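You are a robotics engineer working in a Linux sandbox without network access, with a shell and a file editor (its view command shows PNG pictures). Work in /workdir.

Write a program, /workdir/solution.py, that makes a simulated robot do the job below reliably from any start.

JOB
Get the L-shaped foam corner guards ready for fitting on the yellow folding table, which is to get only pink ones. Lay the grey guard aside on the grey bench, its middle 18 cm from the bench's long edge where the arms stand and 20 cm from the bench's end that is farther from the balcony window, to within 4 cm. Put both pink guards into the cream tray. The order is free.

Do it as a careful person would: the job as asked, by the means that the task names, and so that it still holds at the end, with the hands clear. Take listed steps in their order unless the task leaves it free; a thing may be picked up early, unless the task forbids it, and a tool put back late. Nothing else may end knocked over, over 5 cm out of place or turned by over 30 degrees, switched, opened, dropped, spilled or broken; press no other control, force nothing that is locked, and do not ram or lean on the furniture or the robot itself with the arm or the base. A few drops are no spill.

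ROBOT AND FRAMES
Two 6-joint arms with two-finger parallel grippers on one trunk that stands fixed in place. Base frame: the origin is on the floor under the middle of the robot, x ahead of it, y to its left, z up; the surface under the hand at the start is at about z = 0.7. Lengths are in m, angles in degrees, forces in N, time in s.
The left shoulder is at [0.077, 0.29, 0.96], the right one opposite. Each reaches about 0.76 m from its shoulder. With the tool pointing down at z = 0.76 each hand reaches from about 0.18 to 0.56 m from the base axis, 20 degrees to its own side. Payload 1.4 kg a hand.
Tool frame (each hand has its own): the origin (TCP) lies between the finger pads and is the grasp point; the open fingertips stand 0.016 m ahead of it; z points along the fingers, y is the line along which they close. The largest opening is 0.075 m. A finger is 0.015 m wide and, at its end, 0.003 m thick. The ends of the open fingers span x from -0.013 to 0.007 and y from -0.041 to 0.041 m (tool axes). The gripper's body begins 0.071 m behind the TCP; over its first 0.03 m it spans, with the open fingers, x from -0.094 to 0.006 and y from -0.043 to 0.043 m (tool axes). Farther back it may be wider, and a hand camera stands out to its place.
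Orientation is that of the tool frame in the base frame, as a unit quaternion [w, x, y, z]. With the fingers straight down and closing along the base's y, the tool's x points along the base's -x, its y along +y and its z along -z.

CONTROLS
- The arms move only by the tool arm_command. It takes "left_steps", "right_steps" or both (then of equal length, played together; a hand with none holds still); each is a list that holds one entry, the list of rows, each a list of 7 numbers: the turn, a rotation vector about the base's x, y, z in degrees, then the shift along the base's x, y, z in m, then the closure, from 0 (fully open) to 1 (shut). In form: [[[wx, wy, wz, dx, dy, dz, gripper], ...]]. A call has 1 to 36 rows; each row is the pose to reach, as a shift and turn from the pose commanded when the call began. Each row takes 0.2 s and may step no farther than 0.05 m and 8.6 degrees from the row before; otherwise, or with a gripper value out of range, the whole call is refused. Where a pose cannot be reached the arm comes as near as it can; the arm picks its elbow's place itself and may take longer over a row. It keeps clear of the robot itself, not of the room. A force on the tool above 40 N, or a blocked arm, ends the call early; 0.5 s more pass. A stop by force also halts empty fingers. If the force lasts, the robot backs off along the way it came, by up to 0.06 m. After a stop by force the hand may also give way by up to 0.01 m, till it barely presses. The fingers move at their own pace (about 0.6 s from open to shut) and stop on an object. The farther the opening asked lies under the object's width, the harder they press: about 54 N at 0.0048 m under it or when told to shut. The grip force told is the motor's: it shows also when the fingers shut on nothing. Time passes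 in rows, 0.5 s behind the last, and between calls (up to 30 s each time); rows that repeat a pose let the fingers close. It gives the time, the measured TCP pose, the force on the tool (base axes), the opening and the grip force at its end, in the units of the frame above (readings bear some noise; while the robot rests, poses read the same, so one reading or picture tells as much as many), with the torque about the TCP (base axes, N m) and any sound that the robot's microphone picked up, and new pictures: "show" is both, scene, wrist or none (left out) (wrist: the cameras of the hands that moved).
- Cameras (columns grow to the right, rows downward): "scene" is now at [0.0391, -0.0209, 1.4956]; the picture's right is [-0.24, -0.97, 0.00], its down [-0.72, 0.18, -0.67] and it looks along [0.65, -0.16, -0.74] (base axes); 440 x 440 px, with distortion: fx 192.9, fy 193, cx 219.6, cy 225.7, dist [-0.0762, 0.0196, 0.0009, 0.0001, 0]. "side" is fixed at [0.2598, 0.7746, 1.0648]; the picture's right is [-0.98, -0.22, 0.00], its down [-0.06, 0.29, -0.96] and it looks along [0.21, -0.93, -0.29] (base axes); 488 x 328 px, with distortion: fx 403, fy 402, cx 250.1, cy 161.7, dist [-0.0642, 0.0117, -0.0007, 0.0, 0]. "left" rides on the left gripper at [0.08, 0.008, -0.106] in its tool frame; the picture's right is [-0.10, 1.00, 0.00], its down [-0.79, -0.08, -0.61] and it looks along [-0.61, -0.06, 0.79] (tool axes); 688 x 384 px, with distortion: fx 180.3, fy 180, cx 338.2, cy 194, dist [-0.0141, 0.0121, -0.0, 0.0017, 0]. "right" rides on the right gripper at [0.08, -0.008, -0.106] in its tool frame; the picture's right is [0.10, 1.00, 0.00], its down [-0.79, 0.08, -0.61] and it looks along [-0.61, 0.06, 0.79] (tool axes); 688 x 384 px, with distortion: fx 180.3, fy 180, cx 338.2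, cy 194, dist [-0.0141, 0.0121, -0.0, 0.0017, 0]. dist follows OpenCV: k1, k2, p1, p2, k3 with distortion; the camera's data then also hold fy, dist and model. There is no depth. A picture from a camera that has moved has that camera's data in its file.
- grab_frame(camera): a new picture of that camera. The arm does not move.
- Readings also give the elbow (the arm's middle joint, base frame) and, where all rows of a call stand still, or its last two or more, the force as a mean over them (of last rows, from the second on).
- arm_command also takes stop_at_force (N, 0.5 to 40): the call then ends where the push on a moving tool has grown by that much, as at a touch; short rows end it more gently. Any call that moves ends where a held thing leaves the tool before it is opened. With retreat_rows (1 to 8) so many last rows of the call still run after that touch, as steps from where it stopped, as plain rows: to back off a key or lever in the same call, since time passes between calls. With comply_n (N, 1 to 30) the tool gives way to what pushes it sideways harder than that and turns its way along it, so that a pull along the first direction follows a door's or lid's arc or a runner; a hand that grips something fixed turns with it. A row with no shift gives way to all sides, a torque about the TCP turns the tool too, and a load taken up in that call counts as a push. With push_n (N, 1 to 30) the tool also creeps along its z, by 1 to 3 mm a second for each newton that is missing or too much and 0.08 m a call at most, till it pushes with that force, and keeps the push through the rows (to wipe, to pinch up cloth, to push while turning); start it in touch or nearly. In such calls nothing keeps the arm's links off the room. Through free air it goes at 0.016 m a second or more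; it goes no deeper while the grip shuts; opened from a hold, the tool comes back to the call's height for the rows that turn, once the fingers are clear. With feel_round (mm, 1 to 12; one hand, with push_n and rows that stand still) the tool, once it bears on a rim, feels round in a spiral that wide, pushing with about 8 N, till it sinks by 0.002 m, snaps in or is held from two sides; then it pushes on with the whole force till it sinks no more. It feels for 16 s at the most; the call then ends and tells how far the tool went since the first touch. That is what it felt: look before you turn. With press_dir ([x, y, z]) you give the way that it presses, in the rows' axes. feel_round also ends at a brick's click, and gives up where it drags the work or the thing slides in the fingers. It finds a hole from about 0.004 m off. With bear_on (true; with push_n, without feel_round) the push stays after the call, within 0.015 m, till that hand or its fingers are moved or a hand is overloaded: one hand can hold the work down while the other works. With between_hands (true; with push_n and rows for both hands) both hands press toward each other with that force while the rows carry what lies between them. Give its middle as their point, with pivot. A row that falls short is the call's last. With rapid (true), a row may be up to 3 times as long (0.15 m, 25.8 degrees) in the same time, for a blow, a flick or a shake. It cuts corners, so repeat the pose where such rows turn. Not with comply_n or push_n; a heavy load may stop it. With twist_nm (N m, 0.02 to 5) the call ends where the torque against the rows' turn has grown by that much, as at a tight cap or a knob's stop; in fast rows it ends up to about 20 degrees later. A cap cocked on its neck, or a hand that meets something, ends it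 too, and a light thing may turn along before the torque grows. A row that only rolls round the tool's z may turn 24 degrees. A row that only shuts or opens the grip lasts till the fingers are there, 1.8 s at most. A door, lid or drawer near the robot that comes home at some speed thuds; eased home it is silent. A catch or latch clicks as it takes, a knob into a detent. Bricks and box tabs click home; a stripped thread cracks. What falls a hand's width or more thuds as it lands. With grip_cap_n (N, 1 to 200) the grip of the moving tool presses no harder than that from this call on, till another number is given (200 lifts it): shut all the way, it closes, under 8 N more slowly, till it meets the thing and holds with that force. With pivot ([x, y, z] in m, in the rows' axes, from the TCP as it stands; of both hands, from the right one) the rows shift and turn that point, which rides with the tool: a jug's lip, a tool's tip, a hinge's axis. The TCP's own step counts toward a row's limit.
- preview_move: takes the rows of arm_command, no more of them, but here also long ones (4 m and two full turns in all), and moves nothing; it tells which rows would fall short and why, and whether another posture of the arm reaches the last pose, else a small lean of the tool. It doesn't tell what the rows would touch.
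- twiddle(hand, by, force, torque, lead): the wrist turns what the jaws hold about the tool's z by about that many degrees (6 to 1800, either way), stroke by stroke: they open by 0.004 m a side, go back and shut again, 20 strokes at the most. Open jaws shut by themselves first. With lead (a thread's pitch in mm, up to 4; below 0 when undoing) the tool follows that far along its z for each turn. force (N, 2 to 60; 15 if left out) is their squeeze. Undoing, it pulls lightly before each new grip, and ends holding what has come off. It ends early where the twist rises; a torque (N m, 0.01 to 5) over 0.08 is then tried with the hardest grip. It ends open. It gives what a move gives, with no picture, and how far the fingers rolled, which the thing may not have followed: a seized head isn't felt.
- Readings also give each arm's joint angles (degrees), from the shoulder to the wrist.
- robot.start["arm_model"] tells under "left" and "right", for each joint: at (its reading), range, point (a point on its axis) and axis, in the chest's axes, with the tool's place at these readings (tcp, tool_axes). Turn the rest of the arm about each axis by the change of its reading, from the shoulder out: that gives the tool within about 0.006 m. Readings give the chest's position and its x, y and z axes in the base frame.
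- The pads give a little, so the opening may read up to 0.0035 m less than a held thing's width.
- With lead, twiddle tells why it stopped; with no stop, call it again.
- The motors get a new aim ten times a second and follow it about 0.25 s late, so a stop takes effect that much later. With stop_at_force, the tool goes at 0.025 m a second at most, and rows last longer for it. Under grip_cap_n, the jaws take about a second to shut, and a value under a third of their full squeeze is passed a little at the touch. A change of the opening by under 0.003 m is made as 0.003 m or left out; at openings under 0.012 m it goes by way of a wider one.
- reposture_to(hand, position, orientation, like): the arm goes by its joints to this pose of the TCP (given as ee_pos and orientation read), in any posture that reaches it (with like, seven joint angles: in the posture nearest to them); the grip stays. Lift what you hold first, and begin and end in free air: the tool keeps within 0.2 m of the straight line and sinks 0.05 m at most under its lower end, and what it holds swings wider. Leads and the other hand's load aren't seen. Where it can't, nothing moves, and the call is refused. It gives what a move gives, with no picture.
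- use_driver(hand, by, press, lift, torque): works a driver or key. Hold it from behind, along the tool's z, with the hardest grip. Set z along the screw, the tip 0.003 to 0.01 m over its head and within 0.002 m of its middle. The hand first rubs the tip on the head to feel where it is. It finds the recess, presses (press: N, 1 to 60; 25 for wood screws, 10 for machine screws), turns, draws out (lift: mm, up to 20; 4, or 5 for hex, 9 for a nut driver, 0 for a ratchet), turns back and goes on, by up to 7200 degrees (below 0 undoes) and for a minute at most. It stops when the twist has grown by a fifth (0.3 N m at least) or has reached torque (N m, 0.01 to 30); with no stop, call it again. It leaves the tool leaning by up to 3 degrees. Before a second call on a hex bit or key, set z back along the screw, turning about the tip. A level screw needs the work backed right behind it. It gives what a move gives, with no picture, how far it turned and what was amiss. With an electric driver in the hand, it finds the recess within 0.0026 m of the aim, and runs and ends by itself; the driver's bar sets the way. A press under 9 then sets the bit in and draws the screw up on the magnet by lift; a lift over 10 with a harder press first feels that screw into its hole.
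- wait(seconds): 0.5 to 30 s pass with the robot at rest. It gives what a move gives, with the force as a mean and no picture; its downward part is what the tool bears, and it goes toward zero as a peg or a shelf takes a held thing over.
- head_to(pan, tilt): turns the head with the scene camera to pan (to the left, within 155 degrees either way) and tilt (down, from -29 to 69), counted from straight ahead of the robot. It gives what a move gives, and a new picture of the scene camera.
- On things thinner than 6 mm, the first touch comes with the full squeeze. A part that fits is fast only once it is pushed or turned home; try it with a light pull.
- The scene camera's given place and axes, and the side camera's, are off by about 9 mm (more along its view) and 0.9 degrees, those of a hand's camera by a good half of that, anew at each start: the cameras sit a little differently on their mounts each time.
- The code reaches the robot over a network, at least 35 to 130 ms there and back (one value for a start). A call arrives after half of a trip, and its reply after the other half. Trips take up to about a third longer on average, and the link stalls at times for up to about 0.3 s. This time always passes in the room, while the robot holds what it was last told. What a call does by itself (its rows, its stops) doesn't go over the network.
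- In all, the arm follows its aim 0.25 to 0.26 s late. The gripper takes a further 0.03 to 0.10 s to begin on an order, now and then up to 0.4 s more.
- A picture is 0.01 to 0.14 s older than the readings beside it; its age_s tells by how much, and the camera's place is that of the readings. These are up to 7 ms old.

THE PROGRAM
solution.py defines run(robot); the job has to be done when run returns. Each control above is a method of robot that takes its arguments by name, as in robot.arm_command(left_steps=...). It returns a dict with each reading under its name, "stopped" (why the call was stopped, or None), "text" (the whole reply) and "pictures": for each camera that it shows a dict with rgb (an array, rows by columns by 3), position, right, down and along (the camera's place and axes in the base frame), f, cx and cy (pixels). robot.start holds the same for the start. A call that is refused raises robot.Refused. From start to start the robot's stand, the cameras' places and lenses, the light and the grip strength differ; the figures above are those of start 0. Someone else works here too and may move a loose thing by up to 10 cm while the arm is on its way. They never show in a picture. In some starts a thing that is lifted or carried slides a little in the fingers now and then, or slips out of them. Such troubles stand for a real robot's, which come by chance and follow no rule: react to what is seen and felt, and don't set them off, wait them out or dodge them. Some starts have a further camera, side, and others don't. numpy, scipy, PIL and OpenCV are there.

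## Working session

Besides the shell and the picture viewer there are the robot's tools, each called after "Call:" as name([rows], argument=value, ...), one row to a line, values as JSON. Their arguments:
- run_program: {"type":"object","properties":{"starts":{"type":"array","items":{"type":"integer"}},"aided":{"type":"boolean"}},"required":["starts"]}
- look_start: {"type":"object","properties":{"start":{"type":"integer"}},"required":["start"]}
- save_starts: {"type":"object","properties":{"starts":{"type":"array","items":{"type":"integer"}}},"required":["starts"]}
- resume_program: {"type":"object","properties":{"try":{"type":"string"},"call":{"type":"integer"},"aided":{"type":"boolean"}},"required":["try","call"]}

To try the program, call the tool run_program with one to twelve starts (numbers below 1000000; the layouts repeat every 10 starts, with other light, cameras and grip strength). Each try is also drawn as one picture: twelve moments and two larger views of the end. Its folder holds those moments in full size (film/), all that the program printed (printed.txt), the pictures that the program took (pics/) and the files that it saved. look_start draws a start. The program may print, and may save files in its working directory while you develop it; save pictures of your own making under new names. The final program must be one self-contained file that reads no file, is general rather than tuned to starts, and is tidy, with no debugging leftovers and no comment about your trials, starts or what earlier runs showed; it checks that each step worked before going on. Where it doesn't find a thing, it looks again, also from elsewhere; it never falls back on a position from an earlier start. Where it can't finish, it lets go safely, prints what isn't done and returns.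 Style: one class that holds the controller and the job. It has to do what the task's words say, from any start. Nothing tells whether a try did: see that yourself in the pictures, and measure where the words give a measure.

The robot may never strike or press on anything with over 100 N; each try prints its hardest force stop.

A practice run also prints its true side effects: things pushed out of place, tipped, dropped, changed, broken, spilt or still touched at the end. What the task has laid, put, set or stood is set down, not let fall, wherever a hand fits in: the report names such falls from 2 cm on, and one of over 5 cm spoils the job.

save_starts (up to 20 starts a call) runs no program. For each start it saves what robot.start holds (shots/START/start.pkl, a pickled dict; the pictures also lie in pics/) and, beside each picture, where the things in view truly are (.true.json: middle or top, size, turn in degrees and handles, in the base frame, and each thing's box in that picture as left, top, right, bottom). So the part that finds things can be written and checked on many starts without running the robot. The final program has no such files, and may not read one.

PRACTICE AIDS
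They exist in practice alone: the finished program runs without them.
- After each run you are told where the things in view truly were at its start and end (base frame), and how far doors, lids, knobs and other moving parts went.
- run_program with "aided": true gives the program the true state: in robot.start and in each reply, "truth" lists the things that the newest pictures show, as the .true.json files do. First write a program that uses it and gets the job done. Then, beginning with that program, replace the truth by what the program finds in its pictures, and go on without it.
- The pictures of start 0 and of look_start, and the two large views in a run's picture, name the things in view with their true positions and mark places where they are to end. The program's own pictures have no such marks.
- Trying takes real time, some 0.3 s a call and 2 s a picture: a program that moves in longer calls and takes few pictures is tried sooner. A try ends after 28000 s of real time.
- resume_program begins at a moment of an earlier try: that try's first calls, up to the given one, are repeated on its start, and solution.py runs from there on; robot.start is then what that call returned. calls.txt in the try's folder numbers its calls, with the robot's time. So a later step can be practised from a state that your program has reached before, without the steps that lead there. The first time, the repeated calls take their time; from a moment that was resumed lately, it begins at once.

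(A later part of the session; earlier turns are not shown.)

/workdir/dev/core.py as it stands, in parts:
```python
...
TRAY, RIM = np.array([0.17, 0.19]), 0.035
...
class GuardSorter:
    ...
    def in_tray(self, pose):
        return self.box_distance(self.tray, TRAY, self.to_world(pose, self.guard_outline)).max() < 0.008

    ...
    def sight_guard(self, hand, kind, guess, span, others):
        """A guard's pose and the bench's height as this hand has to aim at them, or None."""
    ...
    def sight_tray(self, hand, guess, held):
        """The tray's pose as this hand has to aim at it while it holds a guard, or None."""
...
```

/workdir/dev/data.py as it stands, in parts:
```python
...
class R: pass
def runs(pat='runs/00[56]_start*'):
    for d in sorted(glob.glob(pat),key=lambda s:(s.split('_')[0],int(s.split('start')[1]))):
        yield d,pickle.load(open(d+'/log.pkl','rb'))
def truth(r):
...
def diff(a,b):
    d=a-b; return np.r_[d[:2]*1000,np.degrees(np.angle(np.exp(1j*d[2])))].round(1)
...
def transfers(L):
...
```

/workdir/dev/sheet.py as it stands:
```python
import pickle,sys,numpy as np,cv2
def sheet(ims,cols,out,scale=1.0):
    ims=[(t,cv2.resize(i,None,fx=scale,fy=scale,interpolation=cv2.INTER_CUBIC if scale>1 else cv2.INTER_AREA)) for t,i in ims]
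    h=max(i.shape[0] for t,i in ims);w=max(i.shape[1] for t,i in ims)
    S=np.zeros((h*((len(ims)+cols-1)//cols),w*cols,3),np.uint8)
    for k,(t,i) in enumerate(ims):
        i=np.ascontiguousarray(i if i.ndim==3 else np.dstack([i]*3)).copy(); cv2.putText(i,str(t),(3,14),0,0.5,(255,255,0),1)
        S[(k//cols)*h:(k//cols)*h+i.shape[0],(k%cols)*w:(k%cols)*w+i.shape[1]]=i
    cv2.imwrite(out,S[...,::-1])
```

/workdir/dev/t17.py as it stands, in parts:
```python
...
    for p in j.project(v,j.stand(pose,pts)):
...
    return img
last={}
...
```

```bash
            upper=np.linalg.norm(point[3] - point[1]), fore=np.linalg.norm(fore), link=np.linalg.norm(link),
            wrist=np.array(model["tool_axes"]) @ (wrist - start["chest position"] - model["tcp"]),
            bend=bend + np.radians(model["range"][4][1] - model["at"][4]), roll=np.radians(model["range"][6][1]))

    @staticmethod
    def tool_axes(heading, lean):
        heading, lean = np.broadcast_arrays(heading, lean)
        ahead = np.stack([np.cos(heading), np.sin(heading), np.zeros(heading.shape)], -1)
        c, s = np.cos(lean)[..., None], np.sin(lean)[..., None]
        return np.stack([-c * ahead - s * UP, np.cross(UP, ahead), s * ahead - c * UP], -1)

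    def grip_pose(self, pose, grip, lift=0):
        _, leg, flip, lean = grip
        xy = self.to_world(pose, (GRIP_AT * [1, leg])[None])[..., 0, :]
        place = np.concatenate([xy, np.full(xy.shape[:-1] + (1,), TOP + GRIP_HEIGHT + lift)], -1)
        return place, self.tool_axes(pose[..., 2] + leg * np.pi / 4 + flip * np.pi, lean)

    def reach_margin(self, hand, place, axes):
        """How far, in metres or their like, the arm stays from its full stretch and its wrist's limits."""
        arm = self.arms[hand]
        wrist = place + axes @ arm["wrist"] - arm["base"]
        radius = np.linalg.norm(wrist[..., :2], axis=-1)
        out = wrist * [1, 1, 0] / radius[..., None]
        pitch = np.arctan2(axes[..., 2, 2], (axes[..., 2] * out).sum(-1))
        ahead = radius - arm["shoulder"] - arm["link"] * np.cos(pitch)
        rise = wrist[..., 2] - arm["link"] * np.sin(pitch)
        span = np.hypot(ahead, rise)
        corner = np.arccos(np.clip((span ** 2 + arm["fore"] ** 2 - arm["upper"] ** 2) / (2 * span * arm["fore"]), -1, 1))
        bend = np.arctan2(rise, ahead) - corner - pitch
        side = np.cross(UP, out)
        roll = np.arctan2((axes[..., 0] * side).sum(-1), (axes[..., 1] * side).sum(-1))
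        return np.minimum.reduce([arm["upper"] + arm["fore"] - 0.006 - span, span - 0.2,
                                  0.15 * (arm["bend"] - bend), 0.1 * (arm["roll"] - np.abs(roll))])

    def grip_margin(self, pose, grip):
        return np.minimum(*[self.reach_margin(grip[0], *self.grip_pose(pose, grip, lift)) for lift in (0, CARRY)])

    # Planning

    def clearance(self, poses, points, others):
        spots = self.to_world(poses, points)
        gaps = [np.abs(self.box_distance(self.tray, TRAY, spots))] + [self.guard_distance(other, spots) for other in others]
        return np.minimum.reduce(gaps).min(-1)

    def pose_grid(self, frame, xs, ys, turns=24):
        grid = np.stack(np.meshgrid(xs, ys, np.arange(turns) * 2 * np.pi / turns), -1).reshape(-1, 3)
        return np.c_[self.to_world(frame, grid[:, :2]), grid[:, 2] + frame[2]]

    def tray_spots(self, others):
        """Free poses in the tray and their merit; the first guard keeps to one side to leave room."""
        poses = self.pose_grid(self.tray, np.arange(-0.045, 0.046, 0.005), np.arange(-0.055, 0.056, 0.005))
        room = self.clearance(poses, self.guard_outline, others)
        keep = (self.box_distance(self.tray, TRAY, self.to_world(poses, self.guard_outline)).max(-1) < 0) & (room > 0.004)
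        first = not any(self.in_tray(other) for other in others)
        merit = 4 * np.minimum(room, 0.015) + (0.6 * self.apart(poses, self.tray) if first else np.minimum(room, 0.03))
        return poses[keep], merit[keep]

    def bench_spots(self, poses, others):
        outline = self.to_world(poses, self.guard_outline)
        room = np.minimum.reduce([self.clearance(poses, self.guard_outline, others),
                                  self.box_distance(self.tray, TRAY, outline).min(-1),
                                  -self.box_distance(self.bench, BENCH, outline).max(-1) - 0.015])
        return poses[room > 0.005], room[room > 0.005]

    def aside_spots(self, others):
        offsets = np.arange(-0.025, 0.026, 0.005)
        poses, room = self.bench_spots(self.pose_grid(self.aside(), offsets, offsets), others)
        miss = self.apart(poses, self.aside())
        keep = miss < ASIDE_TOLERANCE - 0.002
        return poses[keep], 2 * (np.minimum(room, 0.015) - miss)[keep]

    def ease(self, poses, grip, gap, others):
        """Merit of a grip at these poses: reach to spare and room for the fingers."""
        along, side = np.meshgrid([0.038, 0.053, 0.068], [-gap / 2 - 0.007, -gap / 2, gap / 2, gap / 2 + 0.007])
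        room = self.clearance(poses, self.on_leg(grip[1], along.ravel(), WIDE / 2 + side.ravel()), others)
        reach = self.grip_margin(poses, grip)
        return np.where(reach > 0, np.minimum(reach, 0.025) + 2 * np.minimum(room, 0.012), -np.inf)

    def pick_ease(self, poses, grip, others):
        return self.ease(poses, grip, PICK_OPEN, others) - 0.01 * grip[3] - 0.005 * grip[2]

    def best_spot(self, spots, grip, guard, others):
        poses, merit = spots
        if not len(poses):
            return -np.inf, None
        score = merit + self.ease(poses, grip, DROP_OPEN, others) - 0.004 * self.turned(poses, guard)
        return score.max(), poses[score.argmax()]

    def plan(self, guard, spots, others):
        """A grip and where to set the guard down: on one of the spots, or on the way there for a better grip."""
        grips = [(hand, leg, flip, lean) for hand in self.arms for leg in (1, -1) for flip in (0, 1) for lean in LEANS]
        picks = {grip: ease for grip in grips if np.isfinite(ease := self.pick_ease(guard, grip, others))}
        ends = {grip: end for grip in grips if np.isfinite((end := self.best_spot(spots, grip, guard, others))[0])}
        if not picks or not ends:
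            return None
        options = [(picks[grip] + score, grip, spot) for grip, (score, spot) in ends.items() if grip in picks]
        grid = self.pose_grid(self.bench, np.arange(-0.09, 0.091, 0.015), np.arange(-0.5, 0.5, 0.02), 12)
        poses, room = self.bench_spots(grid, others)
        onward = np.max([self.pick_ease(poses, grip, others) + score for grip, (score, _) in ends.items()], 0)
        direct = max((option[0] for option in options), default=-np.inf)
        if direct < onward.max() - 0.035:
            better = onward > direct + 0.02
            stops = poses[better], (onward + np.minimum(room, 0.04) - 0.02 * self.apart(poses, guard))[better]
            relays = [(picks[grip] + stop[0], grip, stop[1]) for grip in picks
                      if np.isfinite((stop := self.best_spot(stops, grip, guard, others))[0])]
            options = relays or options
        return max(options, key=lambda option: option[0])[1:] if options else None

    # Motion

    def tool(self, hand):
        w, x, y, z = self.reading[hand + "_orientation"]
        return np.array(self.reading[hand + "_ee_pos"]), Rotation.from_quat([x, y, z, w]).as_matrix()

    def move(self, hand, path, step, **options):
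        """Go through the (place, axes) of path in steps of this length; False if the move was stopped."""
        origin, facing = place, axes = self.aim[hand]
        rows = []
        for next_place, next_axes in path:
            turn = Rotation.from_matrix(next_axes @ axes.T).as_rotvec()
            count = int(np.ceil(max(1, np.linalg.norm(next_place - place) / step, np.degrees(np.linalg.norm(turn)) / 7)))
            for share in np.arange(1, count + 1) / count:
                total = Rotation.from_rotvec(share * turn) * Rotation.from_matrix(axes @ facing.T)
                rows.append([*total.as_rotvec(degrees=True), *(place + share * (next_place - place) - origin),
                             1 - self.gap[hand] / FULL_OPEN])
            place, axes = next_place, next_axes
        if len(rows) > 35:
            halfway = (origin + rows[34][3:6], Rotation.from_rotvec(rows[34][:3], degrees=True).as_matrix() @ facing)
            return self.send(hand, rows[:35], halfway) and self.move(hand, path[-1:], step, **options)
        return self.send(hand, rows, (place, axes), **options)

    def send(self, hand, rows, end, **options):
        self.reading = self.robot.arm_command(**{hand + "_steps": [np.array(rows + rows[-1:]).tolist()]}, **options)
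        self.aim[hand] = self.tool(hand) if self.reading["stopped"] else end
        return not self.reading["stopped"]

    def settle(self, hand, place, axes, step=0.015, **options):
        """Move so that the measured tool, which trails its command, comes to the place."""
        return self.move(hand, [(place + self.aim[hand][0] - self.tool(hand)[0], axes)], step, **options)

    def set_gap(self, hand, gap, **options):
        self.gap[hand] = gap
        self.move(hand, [self.aim[hand]] * 2, 1, **options)

    def raise_hand(self, hand, height):
        place, axes = self.aim[hand]
        self.move(hand, [(place + height * UP, axes)], 0.02)

    def park(self, hand):
        side = 1 if hand == "left" else -1
        home = np.array([0.22, side * 0.55, TOP + 0.25])
        place, axes = self.aim[hand]
        if np.linalg.norm(place - home) > 0.01:
            path = [(home, self.tool_axes(side * np.radians(55), LEANS[1]))]
            if place[2] < TOP + 0.13:
                path.insert(0, (np.r_[place[:2] + 0.12 * (self.arms[hand]["base"] - place)[:2], TOP + 0.14], axes))
            self.move(hand, path, 0.045)

    # The job

    def holding(self, hand):
        return self.gap[hand] == 0 and HELD[0] < self.reading[hand + "_opening"] < HELD[1]

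    def let_go(self, hand, gap):
        self.set_gap(hand, gap)
        if self.reading[hand + "_opening"] < gap - 0.006:
            self.set_gap(hand, gap)
        if self.aim[hand][0][2] < TOP + 0.08:
            self.raise_hand(hand, 0.07)

    def approach(self, kind, guard, grip, others):
        """Come down over a guard, looking on the way. Returns its pose and the bench's height, or None."""
        hand = grip[0]
        self.gap[hand] = PICK_OPEN
        place, axes = self.grip_pose(guard, grip, 0.12)
        back = (self.arms[hand]["base"] - place) * [1, 1, 0]
        back /= np.linalg.norm(back)
        if not self.move(hand, [(place + 0.05 * back, axes)], 0.045):
            return None
        place, axes = self.grip_pose(guard, grip, 0.08)
        if not self.move(hand, [(place + 0.02 * back, axes)], 0.03, show="wrist"):
            return None
        seen = self.sight_guard(hand, kind, guard, 0.05, others)
        if seen is None:
            return None
        pose, rise = seen
        offset = self.head_offset + (pose - guard) * [1, 1, 0]
        if np.linalg.norm(offset) < 0.045:
            self.head_offset = offset
        if self.apart(pose, guard) > 0.025 or self.turned(pose, guard) > 0.35 or self.grip_margin(pose, grip) < -0.004:
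            return None
        if not self.settle(hand, *self.grip_pose(pose, grip, 0.038 + rise), show="wrist"):
            return None
        seen = self.sight_guard(hand, kind, pose, 0.02, [other + pose - guard for other in others])
        return seen if seen is not None and self.apart(seen[0], pose) < 0.015 else None

    def pick(self, pose, grip, rise):
        hand = grip[0]
        place, axes = self.grip_pose(pose, grip, rise)
        for _ in range(2):
            free = self.settle(hand, place, axes)
            miss = np.linalg.norm(self.tool(hand)[0] - place)
            if miss < 0.004 or not free:
                break
        if free and miss < 0.01:
            self.set_gap(hand, 0, grip_cap_n=GRIP_FORCE)
        if not self.holding(hand):
            self.let_go(hand, PICK_OPEN)
        return self.holding(hand)

    def carry(self, pose, grip, rise, **options):
        hand = grip[0]
        return self.holding(hand) and self.move(hand, [self.grip_pose(pose, grip, CARRY + rise)], 0.025, **options) and self.holding(hand)

    def lower(self, pose, grip, rise):
        hand = grip[0]
        for lift in (0.04, 0.0):
            if self.holding(hand):
                self.settle(hand, *self.grip_pose(pose, grip, lift + rise))
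        if self.holding(hand) and self.tool(hand)[0][2] > TOP + GRIP_HEIGHT + rise + 0.004:
            self.settle(hand, *self.grip_pose(pose, grip, rise))
        return self.holding(hand)

    def transfer(self, kind, guard, grip, spot, others):
        """Move one guard. Whatever goes amiss, the hand ends empty and above the things."""
        hand = grip[0]
        if hand not in self.mount:
            self.calibrate(hand)
        seen = self.approach(kind, guard, grip, others)
        if seen is None:
            self.raise_hand(hand, 0.03)
            return
        pose, rise = seen
        if not self.pick(pose, grip, rise):
            return
        shift = (pose - guard) * [1, 1, 0]
        target, into_tray = spot + shift, self.in_tray(spot)
        arrived = self.carry(pose, grip, rise) and self.carry(target, grip, rise, show="wrist" if into_tray else "none")
        if arrived and into_tray:
            tray = self.sight_tray(hand, self.tray + shift, target)
            arrived = tray is not None
            if arrived:
                target = np.r_[self.to_world(tray, self.to_local(self.tray, spot[None, :2]))[0], spot[2] + tray[2] - self.tray[2]]
        if not arrived:
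            target = pose
            self.carry(target, grip, rise)
        self.slipped = None if self.lower(target, grip, rise) else (kind, others)
        self.let_go(hand, DROP_OPEN)

    def open_moves(self):
        """The guards that are not in their places, as (kind, pose), the next to be moved first."""
        moves = [("pink", pink) for pink in sorted(self.pinks, key=lambda pink: self.apart(pink, self.tray)) if not self.in_tray(pink)]
        if self.grey is not None and self.apart(self.grey, self.aside()) > ASIDE_TOLERANCE:
            moves.insert(0, ("grey", self.grey))
        return moves

    def guards(self):
        return self.pinks + ([] if self.grey is None else [self.grey])

    def next_move(self):
        """Plan the next move. A guard that slipped out of the fingers is taken up again and set down properly."""
        moves = self.open_moves()
        if self.slipped:
            kind, untouched = self.slipped
            fallen = [guard for guard in self.guards() if (guard is self.grey) == (kind == "grey")]
            fallen.sort(key=lambda guard: -min((self.apart(guard, other) for other in untouched), default=0))
            moves = [(kind, guard) for guard in fallen[:1]] + moves
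        for kind, guard in moves:
            others = [other for other in self.guards() if other is not guard]
            plan = self.plan(guard, self.aside_spots(others) if kind == "grey" else self.tray_spots(others), others)
            if plan:
                return kind, guard, *plan, others
        return None

    def report(self):
        if self.tray is None:
            print("Not done: the bench or the tray was not found.")
            return
        problems = [f"the {kind} guard at {np.round(guard[:2], 2)} is not in its place" for kind, guard in self.open_moves()]
        problems += ["the grey guard was not found"] * (self.grey is None) + ["a pink guard was not found"] * (2 - len(self.pinks))
        print("Not done: " + "; ".join(problems) + "." if problems else "Done: the grey guard lies aside and both pink guards are in the tray.")

    def run(self):
        self.survey()
        for _ in range(ROUNDS):
            move = None if self.tray is None else self.next_move()
            if move is None:
                break
            self.transfer(*move)
            self.survey()
        self.report()


def run(robot):
    GuardSorter(robot).run()
E
cat > dev/wrap.py <<'E'


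# ---- development wrapper ----
import pickle, sys, time as _time
_log = []
_dbg = None


def _p(*a):
    print(*a, file=_dbg, flush=True)


class _Robot:
    def __init__(self, robot):
        self._r = robot
        self.start = robot.start
        self.Refused = robot.Refused

    def __getattr__(self, name):
        def call(**kw):
            stack = []
            f = sys._getframe(1)
            while f and len(stack) < 6:
                if f.f_code.co_name not in ("send", "move", "call", "wrapped", "run", "settle"): stack.append(f.f_code.co_name)
                f = f.f_back
            r = getattr(self._r, name)(**kw)
            tag = "/".join(stack[:2])
            _log.append((tag, dict(r), None))
            for h in ("left", "right"):
                if h + "_steps" in kw:
                    _p(f"{len(_log):3d} {r['t']:6.1f} {tag:22s}{h:6s}", np.round(r[h + "_ee_pos"], 4), r[h + "_force"], r[h + "_opening"], r[h + "_grip_force"], r["stopped"] or "")
            if name != "arm_command": _p(f"{len(_log):3d} {r['t']:6.1f} {name}", kw)
            extra = [l for l in r["text"].split("\n") if not l.startswith(("t:", "left_", "right_", "chest", "head", "truth")) and "joints allow" not in l]
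            if extra: _p("     TEXT", [e[:150] for e in extra])
            if "truth" in r and name == "head_to":
                for t in r["truth"]:
                    if "guard" in t["name"] and "yaw" in t: _p("      truth", t["name"], t.get("centre"), round(t["yaw"] + 90, 1), t["tilt"])
            return r
        return call


def _fmt(x):
    if isinstance(x, np.ndarray) and x.shape == (3,): return f"[{x[0]:.4f} {x[1]:.4f} {np.degrees(x[2]):.1f}]"
    if isinstance(x, (tuple, list)): return "(" + ", ".join(_fmt(y) for y in x) + ")"
    if isinstance(x, dict): return f"rise {1000 * x['rise']:.1f}" if "rise" in x else "{}"
    if isinstance(x, (float, np.floating)): return f"{x:.3f}"
    return str(x)


def _trace(name, show=lambda self, a, r: _fmt(r)):
    inner = getattr(GuardSorter, name)

    def wrapped(self, *a, **k):
        state = dict(bench=self.bench, tray=self.tray, grey=self.grey, pinks=list(self.pinks), mount=dict(self.mount), offset=self.head_offset, n=len(_log))
        r = inner(self, *a, **k)
        if name in ("sight_guard", "sight_tray", "transfer", "survey"): _events.append((name, state, a, r))
        _p("      >", name, show(self, a, r))
        return r
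    setattr(GuardSorter, name, wrapped)


_events = []


def run(robot):
    global _dbg
    _dbg = open("debug.txt", "w")
    _trace("refine", lambda s, a, r: a[2] + " " + _fmt(r))
    _trace("spot", lambda s, a, r: a[2] + " " + _fmt(r))
    _trace("sight_guard", lambda s, a, r: "guess " + _fmt(a[2]) + " -> " + _fmt(r))
    _trace("sight_tray", lambda s, a, r: "guess " + _fmt(a[1]) + " -> " + _fmt(r))
    _trace("calibrate", lambda s, a, r: np.round(s.mount[a[0]] * 1000, 1))
    _trace("next_move", lambda s, a, r: _fmt(r and r[:4]))
    _trace("transfer", lambda s, a, r: f"slipped {bool(s.slipped)}")
    _trace("survey", lambda s, a, r: f"bench {_fmt(s.bench)} tray {_fmt(s.tray)} grey {_fmt(s.grey)} pinks {_fmt(s.pinks)} offset {np.round(s.head_offset * 1000)}")
    try:
        GuardSorter(_Robot(robot)).run()
    finally:
        pickle.dump([("start", dict(robot.start), None)] + _log, open("log.pkl", "wb"))
        pickle.dump(_events, open("events.pkl", "wb"))
E
cat > dev/t17.py <<'E'
from data import *
from core import *
from sheet import sheet
G=GuardSorter
def draw(j,v,shape,pose,img=None,col=(0,255,0)):
    if img is None: img=np.uint8((v['rgb']*1.3).clip(0,255)).copy()
    pts,_=j.contour(v,shape,pose)
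    for p in j.project(v,j.stand(pose,pts)):
        if np.abs(p).max()<5000: cv2.circle(img,tuple(np.int32(p.round())),1,col,-1)
    return img
last={}
inner=G.refine
def refine(self,view,shape,kind,poses,**k):
    r=inner(self,view,shape,kind,poses,**k); last.update(r=r,shape=shape,kind=kind); return r
G.refine=refine
if __name__=='__main__':
  mounts={}
  for d,L in runs('runs/007*'):
    r=R(); r.start=L[0][1]; j=G(r); j.bench=truth(r.start)['bench']
    for t,rep,a in L[::-1]:
        if t=='cal':
            h=[h for h in ('left','right') if h in rep['pictures']][0]
            j.reading=rep; j.move=lambda *a,**k:True; j.calibrate(h); print(d[14:],h,(j.mount[h]*1000).round(1),round(last['r'][0],2),end=' | ')
    print(); mounts[d[14:]]=dict(j.mount)
  pickle.dump(mounts,open('dev/mounts.pkl','wb'))
  for d,L in runs():
    r=R(); r.start=L[0][1]; j=G(r)
    for rep in [r for t,r,a in L if t=='survey']:
        T=truth(rep); j.bench=j.tray=j.grey=None; j.pinks=[]; t0=time.time(); j.read_bench(rep['pictures']['scene'])
        off=np.r_[(j.tray-T['tray'])[:2],0]
        print(d[14:],diff(j.tray,T['tray']),None if j.grey is None else diff(j.grey-off,T['grey']),[min((diff(p-off,t) for t in T['pink']),key=lambda e:np.hypot(*e[:2])) for p in j.pinks],round(time.time()-t0,1))
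E
python3 dev/t17.py
```

```text
0 right [3.9 1.9 1. ] 0.63 | 0 right [3.9 1.9 0.9] 0.67 | 0 left [ 2.5 -3.1  8.6] 0.69 | 0 left [ 2.8 -3.   9.3] 0.71 | 
1 right [ 2.7 -0.8 -1.1] 0.67 | 1 right [ 2.8 -1.  -1.6] 0.7 | 1 left [ 3.2 -0.3 -2. ] 0.65 | 1 left [ 3.2  0.1 -2.1] 0.7 | 
3 right [ 3.2  5.3 -2.7] 0.69 | 3 right [ 3.1  5.5 -2.2] 0.7 | 3 left [ 9.4  6.  -5.8] 0.64 | 3 left [ 9.5  6.3 -5.5] 0.68 | 
5 right [ 6.9 -0.1  0.7] 0.66 | 5 right [ 7.1 -0.   1.2] 0.68 | 5 left [-0.3 -1.3  5.9] 0.68 | 5 left [-0.5 -1.   5.8] 0.7 | 
7 right [-3.9 -3.4  0.7] 0.66 | 7 right [-3.6 -3.3  0.3] 0.7 | 7 left [ 6.7  2.6 -1.9] 0.68 | 7 left [ 6.9  2.8 -2.1] 0.69 | 
11 right [-2.   1.6  9.4] 0.66 | 11 right [-1.6  1.5  9.6] 0.69 | 11 left [-3.4  1.9  4.4] 0.66 | 11 left [-2.9  1.7  4.8] 0.7 | 
12 right [ 1.  -7.6 -1.9] 0.62 | 12 right [ 0.8 -7.5 -1.9] 0.68 | 12 left [-3.9  2.6  0.5] 0.67 | 12 left [-4.   2.8  0.3] 0.68 | 
14 right [-0.6  3.3  9.8] 0.66 | 14 right [-0.4  3.3  9.8] 0.69 | 14 left [ 7.3  1.3 -0. ] 0.65 | 14 left [ 7.5  1.2 -0.3] 0.68 | 
15 right [ 4.8 -1.   0.1] 0.71 | 15 right [ 4.7 -1.4  0.7] 0.69 | 15 left [ 2.4 -2.1  2. ] 0.7 | 15 left [ 2.3 -2.1  2.2] 0.71 | 
16 right [ 5.   4.2 -1.2] 0.67 | 16 right [ 5.   4.4 -0.8] 0.69 | 16 left [-3.3 -0.1  9.9] 0.67 | 16 left [-3.1 -0.3  9.8] 0.69 | 
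17 right [1.7 0.  5.1] 0.65 | 17 right [1.8 0.1 5.4] 0.64 | 17 left [ 0.9 -1.5 -1.3] 0.67 | 17 left [ 0.7 -1.1 -0.8] 0.7 | 
18 right [-5.  -2.3 -2.8] 0.65 | 18 right [-5.2 -2.5 -2.7] 0.67 | 18 left [4.1 1.1 0.5] 0.67 | 18 left [3.9 1.  0.8] 0.7 | 
5 [-4.9 -1.   0.2] [ 1.4 -0.8  0.6] [array([5.8, 2.4, 1.9]), array([4.3, 3.3, 1.8])] 0.7
5 [-6.3 -1.2 -0.2] [ 2.6  3.1 19.6] [array([4.4, 5.1, 2.3]), array([5.2, 3.6, 2.4])] 0.7
5 [-6.1 -1.4 -0.1] [ 3.2  2.6 17.7] [array([ 2.9, -1.9,  0.7]), array([-0.2, -0.8,  5. ])] 0.8
5 [-6.1 -1.6 -0.1] [ 2.3  3.5 19.3] [array([4.9, 3.8, 1.9]), array([ 2.8, -0.8,  7.8])] 0.8
5 [-5.4 -1.8 -0.2] [ 2.4  3.8 19.5] [array([ 6.1, -0.1, 10.2]), array([ 3.8, -0.6,  1.1])] 0.8
1 [ 5.3 -4.4  0.3] [ 4.8 -1.3  1.8] [array([ 2. ,  0.6, -1.4]), array([ 1.3,  0.3, -0.5])] 0.8
1 [ 5.6 -4.8 -0.3] [ 2.1 -0.6  3.1] [array([ 2. ,  0.4, -0.3]), array([ 2.8,  2.5, -0.5])] 0.8
1 [ 5.3 -4.8 -0.2] [ 8.2  2.4 17.1] [array([ 1.6,  0.5, -1.7]), array([ 2.1, -1.7,  1.4])] 0.8
1 [ 5.7 -4.5  0.2] [ 7.9  2.8 16.7] [array([1.4, 2.3, 0.5]), array([ 1.8, -1.3,  1. ])] 0.8
1 [ 4.9 -3.8 -0.6] [ 2.7 -0.7  2.6] [array([ 3.4, -1.8,  1.3]), array([ 3.8, -1.2,  0.5])] 0.8
2 [-5.  10.1 -0.1] [ 2.5 -2.   0.7] [array([ 3.1, -1.2, -0.2]), array([ 4. ,  0.6, -0.9])] 0.8
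2 [-5.8 10.4 -0.2] [0.9 0.4 0. ] [array([ 3.1, -1. , -2.9]), array([ 3.4, -0.2, -0.4])] 0.8
2 [-7.1 10.8 -0. ] [1.7 0.8 1. ] [array([ 4.6,  0.3, -0.8]), array([ 3.6, -1.9,  0.1])] 0.8
2 [-6.2 10.1 -0.3] [0.7 0.9 2.5] [array([ 2.8,  0.9, -1.6]), array([ 3.8, -2. ,  0.2])] 0.8
2 [-6.5 10.2 -0.4] [0.7 0.9 2.2] [array([ 2.4, -0.5,  0.3]), array([ 3.9, -1.1,  1.7])] 0.8
3 [-1.   6.8 -0.3] [ 3.1 -0.4 -0.2] [array([ 3.2,  1.4, -0.1]), array([3.3, 1.8, 2. ])] 0.8
3 [-1.   6.7 -0.2] [ 1.8 -0.2  1.9] [array([3.5, 1.2, 0.1]), array([2.4, 1.3, 1.4])] 0.8
3 [-1.   7.  -0.2] [ 1.6 -0.3  2. ] [array([2.8, 2.1, 0.9]), array([ 2.9, -0.9,  2.8])] 0.8
3 [-1.6  6.3  0.1] [ 2.5 -0.1  1.9] [array([ 4. , -1.3, -0.1]), array([ 3.7, -0.3,  0.1])] 0.8
4 [ 5.9 -4.7 -0.3] [ 4.5 -1.4  1.7] [array([5. , 0.6, 0.3]), array([ 6.1,  1.2, -0.3])] 0.8
4 [ 6.2 -4.9 -0.7] [ 1.3 -1.2  0.4] [array([ 5.6,  1. , -0.4]), array([5.4, 0.2, 1. ])] 0.7
4 [ 5.9 -5.  -0.5] [ 3.7  4.3 17. ] [array([5.6, 1.8, 1.1]), array([ 1.1, -1.4,  1.4])] 0.7
4 [ 6.3 -4.6 -1. ] [ 4.8  3.1 14.1] [array([ 2.9,  2.1, -1.6]), array([ 0.5, -0.9,  1.7])] 0.7
4 [ 6.4 -4.4 -0.4] [ 1.1 -1.3  0.8] [array([ 1. , -0.7,  0.7]), array([ 3.7, -1. ,  1.2])] 0.7
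6 [ 3.3 13.3 -0.6] [ 2.9 -0.5 -0.3] [array([ 3.6,  1.9, -0.6]), array([3.9, 1.7, 0.8])] 0.8
6 [ 3.5 12.7 -0.6] [1.  0.8 0.8] [array([ 3.2,  1.4, -0. ]), array([3.5, 1.6, 0.4])] 0.8
6 [ 3.5 12.4 -0.9] [1.7 1.  0.1] [array([3.4, 2.2, 1.4]), array([ 7.3, -8.1, 35.9])] 0.8
6 [ 4.4 12.  -1.1] [0.1 1.4 0.6] [array([ 5.6,  0.8, -9.9]), array([ 7.5, -9.8, 39.5])] 0.8
8 [12.1 -1.   0.2] [ 2.8 -0.5  0.8] [array([1.5, 0.9, 0.4]), array([1.5, 1.6, 0.6])] 0.8
8 [12.4 -0.4  0.5] [ 1.  -1.2  1. ] [array([1.9, 1. , 1.7]), array([1.3, 0.7, 1.7])] 0.9
8 [12.9 -0.8  0.2] [ 0.7 -1.   1.3] [array([0.4, 0.5, 1.1]), array([ 2.6, -1.3,  1.4])] 0.8
8 [12.6 -0.5  0.1] [ 1.1 -1.4  0.9] [array([ 2.6, -1.7,  1.7]), array([ 1.5, -2.5,  1.6])] 0.8
9 [-5.2  5.9  0.1] [ 1.7 -0.8  1.7] [array([2.4, 1.6, 1.2]), array([1.9, 1.5, 1.2])] 0.8
9 [-5.7  5.5  0.4] [ 1.9 -0.4  0.3] [array([3.1, 1.1, 0.6]), array([2.1, 1.8, 1.5])] 0.8
9 [-6.   6.8 -0.3] [ 2.3 -1.2  0.2] [array([2.4, 0.9, 0.5]), array([ 0.6, -2.1,  3.2])] 0.8
9 [-5.9  6.6 -0.2] [ 2.  -1.   0.4] [array([1.3, 0.2, 0.6]), array([ 0.2, -2.2,  2.7])] 0.9
9 [-5.7  5.5  0.6] [ 1.9 -0.3  0.7] [array([-0.9, -1.9,  1.9]), array([2.5, 0.5, 1.3])] 0.8
10 [-10.1  12.2   0.6] [ 2.1 -0.2  0.8] [array([-1.4,  0.8,  1.1]), array([-1.7,  2.4,  0.2])] 0.9
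10 [-10.2  12.2   0.7] [10.1  5.  15.2] [array([-1.3,  0.2,  1. ]), array([-3.7,  0.8,  0.8])] 0.9
10 [-10.6  12.    0.1] [10.9  5.5 13.4] [array([-2.1,  2.1, -0.1]), array([ 0.9, -1.6,  2.9])] 1.0
10 [-9.5 11.2 -0.6] [12.7  7.3  9.4] [array([ 2.3, -2.3,  6.3]), array([-0.1, -0.9,  0. ])] 0.9
11 [10.6  3.6  0.3] [ 3.2 -0.6  1.3] [array([2.3, 1.6, 1.3]), array([0.3, 2.3, 0.6])] 0.9
11 [10.6  2.8 -0.3] [5.7 0.1 1.6] [array([2.2, 2. , 0.2]), array([-0.1,  2. ,  1. ])] 0.9
11 [10.2  3.5 -0. ] [ 6.2 -0.7  3. ] [array([0. , 1.3, 0.1]), array([ 2.9, -2.2,  0.4])] 0.9
11 [ 9.8  3.9 -0.1] [ 6.  -0.7  3. ] [array([0.8, 0.8, 0.7]), array([ 2.5, -2.2,  0.5])] 0.9
11 [12.   3.2  0.8] [ 4.9 -0.7  3.1] [array([ 3.4, -0.2,  1.9]), array([ 0.2, -1.1,  0.1])] 0.9
12 [ 0.9 16.1  0.4] [ 1.9 -1.4 -0.6] [array([ 0.8, -0.4, -0.2]), array([ 0.9,  1.1, -1.7])] 0.9
12 [ 0.8 16.   0.4] [1.9 1.1 1.2] [array([ 1.4, -0.1,  1.4]), array([ 1.1,  0.4, -0.8])] 0.9
12 [-0.1 16.6 -0. ] [2.3 1.  1.2] [array([ 1.6,  0.5, -0.5]), array([ 0.1, -2.7,  0.5])] 0.9
12 [-0.  16.5  0.2] [2.2 0.9 1.2] [array([ 0.7, -0.6,  1.1]), array([ 0.4, -2.6, -0.7])] 0.8
12 [ 0.1 16.3  0.1] [2.7 0.7 1.3] [array([ 0.5, -2.7,  1.3]), array([ 3.3, -0.6, -0.2])] 0.9
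13 [14.6 21.4  0.1] [ 3.2 -0.3  0.1] [array([ 0.9, -0.7,  0.1]), array([-0.5, -1.9,  1.5])] 0.9
13 [14.5 21.3  0.2] [3.  2.6 2.2] [array([ 1.1, -1.2, -0.1]), array([-0.3, -0.8,  0.3])] 0.8
13 [14.6 21.2  0.5] [3.5 2.4 3.1] [array([ 0.2, -1.2,  1.6]), array([ 2.3, -2.5,  1.3])] 0.8
13 [14.7 21.6  0.1] [2.4 3.  2.4] [array([ 1.9, -1.9,  2.7]), array([ 1.3, -1. ,  2.5])] 0.8
14 [-1.4 -2.3 -0.6] [ 3.2 -0.8 -2.1] [array([ 4.2,  0. , -3.9]), array([ 5. ,  1.2, -0.3])] 0.8
14 [-0.5 -3.4 -0.4] [1.  0.7 2.4] [array([4.8, 0.9, 1.7]), array([ 3.7, -0.4, -1.5])] 0.9
14 [-1.3 -2.4 -0.6] [1.  0.6 2.3] [array([7. , 2.3, 0.1]), array([ 0.7, -0.4,  0.3])] 0.8
14 [-1.1 -2.1 -0.5] [0.5 0.7 2.6] [array([ 2.7,  2.7, -0.6]), array([ 0.5, -0.8,  0.5])] 0.8
14 [-0.1 -2.6 -0.6] [0.5 0.1 2.6] [array([-0.5, -1.8,  1.6]), array([ 2.4, -0.7,  1.5])] 0.8
```

```bash
cd /workdir && cat > dev/t18.py <<'E'
from t17 import *
mounts=pickle.load(open('dev/mounts.pkl','rb'))
rng=np.random.default_rng(1); ims=[]; ims2=[]
for d,L in runs():
    r=R(); r.start=L[0][1]; j=G(r); n=d[14:]
    j.mount=mounts.get(n,{'left':np.zeros(3),'right':np.zeros(3)})
    S=[truth(r) for t,r,a in L if t=='survey']
    for k,c in enumerate(transfers(L)):
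        T=c['T']; j.bench=T['bench']; j.tray=T['tray']; h=c['hand']
        if 'off' not in c: continue
        tcp=np.array(c['down'][h+'_ee_pos']); allg=T['pink']+[T['grey']]
        g=min(allg,key=lambda p:np.linalg.norm(p[:2]-tcp[:2])); kind='grey' if g is T['grey'] else 'pink'
        others=[o for o in allg if o is not g]; out=''; t0=time.time()
        for tag in ('hover','near'):
            j.reading=c[tag]; s=j.sight_guard(h,kind,g+rng.normal(0,1,3)*[0.012,0.012,0.1],0.05,others)
            out+=f' {last["r"][0]:.2f} {diff(last["r"][1],g)} {last["r"][2]["rise"]*1000:.0f} |'
        T2=S[k+1]; tcp=np.array(c['set'][h+'_ee_pos']); g2=min(T2['pink']+[T2['grey']],key=lambda p:np.linalg.norm(p[:2]-tcp[:2]))
        if kind=='pink' and j.in_tray(g2):
            j.reading=c['over']; j.sight_tray(h,j.tray+rng.normal(0,1,3)*[0.01,0.01,0.01],g2); q,p,v=last['r']
            out+=f' TRAY {q:.2f} {diff(p,j.tray)} {v["rise"]*1000:.0f}'
            im=draw(j,v,last['shape'],p); im[~v['seen']]//=2; ims.append((f'{n} {h} {q:.2f}',im))
        j.reading=c['off']; j.tray=T2['tray']; s=j.sight_guard(h,kind,g2+rng.normal(0,1,3)*[0.008,0.008,0.15],0.05,[o for o in T2['pink']+[T2['grey']] if o is not g2]); q,p,v=last['r']
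        out+=f' OFF {q:.2f} {diff(p,g2)} {v["rise"]*1000:.0f}'
        if kind=='grey': ims2.append((f'{n} {q:.2f}',draw(j,v,last['shape'],p)[20:260,200:480]))
        print(n,'*' if n in mounts else ' ',h[0],kind,out,round(time.time()-t0,1))
sheet(ims,4,'view/s.png',0.66); sheet(ims2,5,'view/s2.png',1.3)
E
python3 dev/t18.py
```

```text
5 * r grey  0.86 [ 9.3  7.8 -3.5] 5 | 0.80 [ 6.6  9.3 -3.7] 4 | OFF 0.78 [ 7.9 -2.4 -3. ] 2 0.5
5 * l pink  0.79 [-1.8 -4.5  1.8] 3 | 0.84 [-3.  -5.8  1.7] 3 | TRAY 1.00 [-4.2 -4.4  2.6] 5 OFF 0.71 [-4.5 -7.1  2.1] 9 0.6
5 * l pink  0.76 [ 3.4 -1.7  2.1] 0 | 0.71 [ 2.2 -3.7  2.1] -0 | OFF 0.77 [ 2.7 -5.2  2.2] 2 0.4
5 * r pink  0.77 [ 4.1 18.3 -3.4] 5 | 0.76 [ 1.3 17.6 -3.3] 3 | TRAY 0.94 [ 5.   8.4 -3.2] 1 OFF 0.72 [ 8.8  7.8 -3.4] 4 0.5
1 * r grey  0.56 [13.3 22.1 -0.7] -7 | 0.74 [0.4 4.2 0.4] 8 | OFF 0.71 [2.1 0.3 1.3] 5 0.4
1 * l pink  0.81 [-1.4 -0.9 -2.6] -1 | 0.74 [-3.1 -2.8 -2.3] -0 | TRAY 0.84 [-18.3   0.5  -2.8] -3 OFF 0.80 [-0.2 -1.9 -2.5] 3 0.5
1 * l pink  0.80 [-5.3 -3.1 -3.3] -2 | 0.88 [-4.5 -3.2 -3.2] -2 | OFF 0.84 [-4.9 -4.5 -3.2] 0 0.5
1 * r pink  0.81 [-3.3 12.6  1.1] 8 | 0.76 [-3.7 10.8  1.1] 8 | TRAY 0.78 [-1.3 15.3  0.7] 3 OFF 0.76 [-0.2  6.3  1.1] 8 0.6
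2   r grey  0.78 [ 3.2 -6.8 -1.3] -7 | 0.84 [ 5.  -5.7 -1.6] -6 | OFF 0.91 [ 3.4 -1.6 -1.5] -7 0.4
2   l pink  0.81 [ 3.5 -3.7 -3.4] 7 | 0.79 [ 2.4 -2.7 -3. ] 6 | TRAY 1.00 [-0.1 -7.9 -2.8] 8 OFF 0.76 [ 3.7 -9.8 -3.1] 10 0.5
2   l pink  0.83 [-0.9 -1.8 -1.8] 4 | 0.83 [-1.9 -0.9 -2. ] 3 | OFF 0.78 [-4.6 -6.  -1.8] 6 0.4
2   r pink  0.84 [ 4.3 -3.9  0.1] -7 | 0.79 [ 5.4 -2.3  0. ] -7 | TRAY 0.72 [  9.1 -20.1  -1.1] 7 OFF 0.80 [ 3.9  1.  -0.4] -6 0.5
3 * r grey  0.74 [ 5.6  2.6 -3.9] 1 | 0.86 [ 4.6  2.8 -3.5] 3 | OFF 0.87 [ 4.   1.  -3.1] -1 0.5
3 * l pink  0.85 [-2.7  1.   1.2] -0 | 0.75 [-2.7  0.5  0.9] -0 | TRAY 0.97 [-2.8  4.2  1.8] -1 OFF 0.80 [-3.1  1.8  1.1] 2 0.5
3 * l pink  0.85 [-1.6  0.2  1.1] -2 | 0.81 [-2.   1.5  1. ] -2 | TRAY 0.84 [-7.3 -2.4  1.2] -2 OFF 0.84 [-3.4  1.2  0.3] 4 0.5
4   r grey  0.84 [3.6 4.4 0.4] -4 | 0.82 [3.2 5.2 0.6] -3 | OFF 0.30 [18.  20.4 -0.3] -6 0.4
4   l pink  0.74 [ 5.5 -8.2  2.2] 0 | 0.71 [ 6.3 -9.5  2.6] 2 | TRAY 0.97 [ -3.9 -10.6   1.7] 3 OFF 0.77 [ -4.2 -14.2   2.7] 6 0.5
4   l pink  0.74 [ 5.4 -9.3  2.5] 3 | 0.73 [  5.5 -10.    2.8] 3 | OFF 0.70 [ 8.8 -5.2  1.4] 3 0.5
4   r pink  0.80 [2.9 6.3 0.7] -4 | 0.84 [0.7 6.7 0.5] -4 | TRAY 0.59 [-11.9   6.5   1. ] -0 OFF 0.81 [ 4.7  3.2 -0.1] -5 0.6
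6   r grey  0.82 [-0.3  4.7 -3.2] 5 | 0.78 [-0.5  4.  -3.6] 5 | OFF 0.77 [ 0.4  4.3 -3.8] 2 0.5
6   l pink  0.84 [ 4.3 -4.6 -0.4] 10 | 0.78 [ 2.5 -4.9 -0.5] 10 | TRAY 0.73 [ -1.6 -23.    1.5] 8 OFF 0.51 [ -1.6 -27.8  -6.1] 20 0.6
8   r grey  0.87 [0.6 5.8 0.5] 10 | 0.78 [0.1 5.9 0.1] 10 | OFF 0.82 [0.5 0.8 0.1] 8 0.4
8   r pink  0.78 [-5.5  3.   1.8] 11 | 0.73 [-6.4  1.3  1.7] 11 | TRAY 0.86 [ -0.3 -12.1   0.4] 6 OFF 0.78 [ 1.  -2.3  2. ] 8 0.6
8   l pink  0.78 [ 4.3 -4.4  2.4] 9 | 0.73 [ 3.1 -3.8  2.6] 9 | TRAY 0.73 [  5.6 -10.8   1.9] -2 OFF 0.58 [  3.1 -14.9   2.9] 8 0.6
9   r grey  0.88 [ 7.5  6.2 -4.6] 4 | 0.87 [ 6.   7.4 -4.7] 3 | OFF 0.87 [ 7.6 -4.2 -4.8] 1 0.5
9   l pink  0.84 [ 5.7 -8.2 -4.1] 1 | 0.75 [ 4.4 -8.3 -4.6] 1 | TRAY 1.00 [ -1.  -15.5  -2.9] 3 OFF 0.66 [  3.8 -18.8  -3. ] 4 0.6
9   l pink  0.76 [-0.4 -3.  -2.9] -4 | 0.74 [-1.9 -2.3 -3. ] -4 | OFF 0.72 [-4.8 -8.8 -2.4] -2 0.4
9   r pink  0.76 [-8.5 13.2 -2.7] 6 | 0.88 [-10.5  13.1  -2.8] 6 | TRAY 0.97 [-2.7  5.4 -4.8] 3 OFF 0.84 [-3.8  5.1 -3.6] 5 0.5
10   r grey  0.72 [-9.5  5.2  4. ] 7 | 0.73 [-6.1  5.4  4.6] 9 | OFF 0.82 [-11.2  12.8   4.9] 5 0.4
10   l pink  0.79 [  7.8 -11.4  -0.4] 3 | 0.88 [  5.  -10.2  -0.6] 4 | TRAY 0.48 [ 30.3 -24.9  -1.3] -2 OFF 0.57 [  3.3 -30.6   0.5] -0 0.6
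10   l pink  0.78 [ 7.7 -1.8 -1.1] 6 | 0.80 [ 5.3 -1.9 -0.8] 5 | TRAY 0.75 [ -1.4 -16.7   0.5] 8 OFF 0.72 [  1.2 -19.7  -0.2] 11 0.6
11 * r grey  0.82 [0.1 6.5 1.1] 9 | 0.47 [15.1 29.   2.2] -1 | OFF 0.74 [ 2.1 -1.5  0.5] 5 0.5
11 * l pink  0.77 [-1.  -1.7 -1.8] -1 | 0.83 [-2.  -2.1 -1.3] -1 | TRAY 0.87 [10.2 -3.2 -2.4] -1 OFF 0.80 [-0.7 -3.4 -2.1] 3 0.6
11 * l pink  0.84 [-4.7 -4.6 -2.2] -2 | 0.78 [-4.6 -4.2 -2.3] -1 | OFF 0.87 [-4.1 -4.1 -2.8] 0 0.5
11 * r pink  0.86 [-3.2 11.1  0.4] 8 | 0.83 [-2.8  9.6  1. ] 8 | TRAY 0.75 [-1.2 17.3  0.7] 3 OFF 0.81 [1.9 3.3 0.7] 9 0.6
12 * r grey  0.75 [-2.2  0.3 -1.1] -0 | 0.73 [-0.8  0.8 -0.7] 1 | OFF 0.75 [-2.1  4.9 -1.4] -1 0.5
12 * l pink  0.75 [ 3.4 -5.  -3.8] 3 | 0.80 [ 2.7 -4.  -4.1] 4 | TRAY 0.97 [-1.  -8.5 -3.1] 6 OFF 0.79 [ 2.6 -8.6 -4.4] 8 0.6
12 * l pink  0.71 [-0.5 -4.6 -2.2] 0 | 0.77 [-1.8 -3.1 -2.2] 0 | OFF 0.75 [-3.6 -7.  -2.1] 2 0.5
12 * r pink  0.75 [-2.2 -3.8 -1. ] -0 | 0.71 [-0.3 -2.3 -0.7] -0 | TRAY 0.79 [-4.7 -2.7 -2. ] -2 OFF 0.75 [-2.1  1.2 -0.7] 2 0.6
13   r grey  0.87 [ 8.8  1.3 -2.7] 5 | 0.79 [ 7.5  2.8 -3.3] 5 | OFF 0.85 [ 8.3 -2.  -2.5] 2 0.4
13   l pink  0.75 [-3.3 -2.5  0.6] 4 | 0.79 [-2.7 -4.6  0.7] 5 | TRAY 0.98 [-6.4  0.4  1.8] 6 OFF 0.77 [-7.4 -1.4  1. ] 9 0.6
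13   l pink  0.76 [-2.2 -3.9  0.4] 3 | 0.73 [-2.2 -3.2  0.4] 5 | TRAY 0.81 [-12.3  -9.7   1.3] 3 OFF 0.83 [-5.2 -1.   0.7] 11 0.6
14 * r grey  0.90 [-1.3 -0.5  0.4] 1 | 0.89 [-0.8  0.1  0.8] 2 | OFF 0.75 [-1.8 -0.8  0. ] -1 0.4
14 * l pink  0.84 [3.1 1.2 2.2] -1 | 0.78 [ 1.5 -0.7  2.4] -2 | TRAY 1.00 [-0.7 -1.5  1.6] -0 OFF 0.74 [-3.  -3.9  1.6] 2 0.6
14 * l pink  0.81 [ 0.9 -0.8  2.3] -2 | 0.85 [ 1.  -1.   2.4] -2 | OFF 0.82 [ 1.2 -0.3  1.9] -1 0.4
14 * r pink  0.83 [ 0.6 -0.4  0.2] 1 | 0.84 [ 0.6 -0.5  0.7] 1 | TRAY 1.00 [-1.1 -1.7 -0.8] -1 OFF 0.81 [ 1.1 -2.7 -0.5] 1 0.5
```

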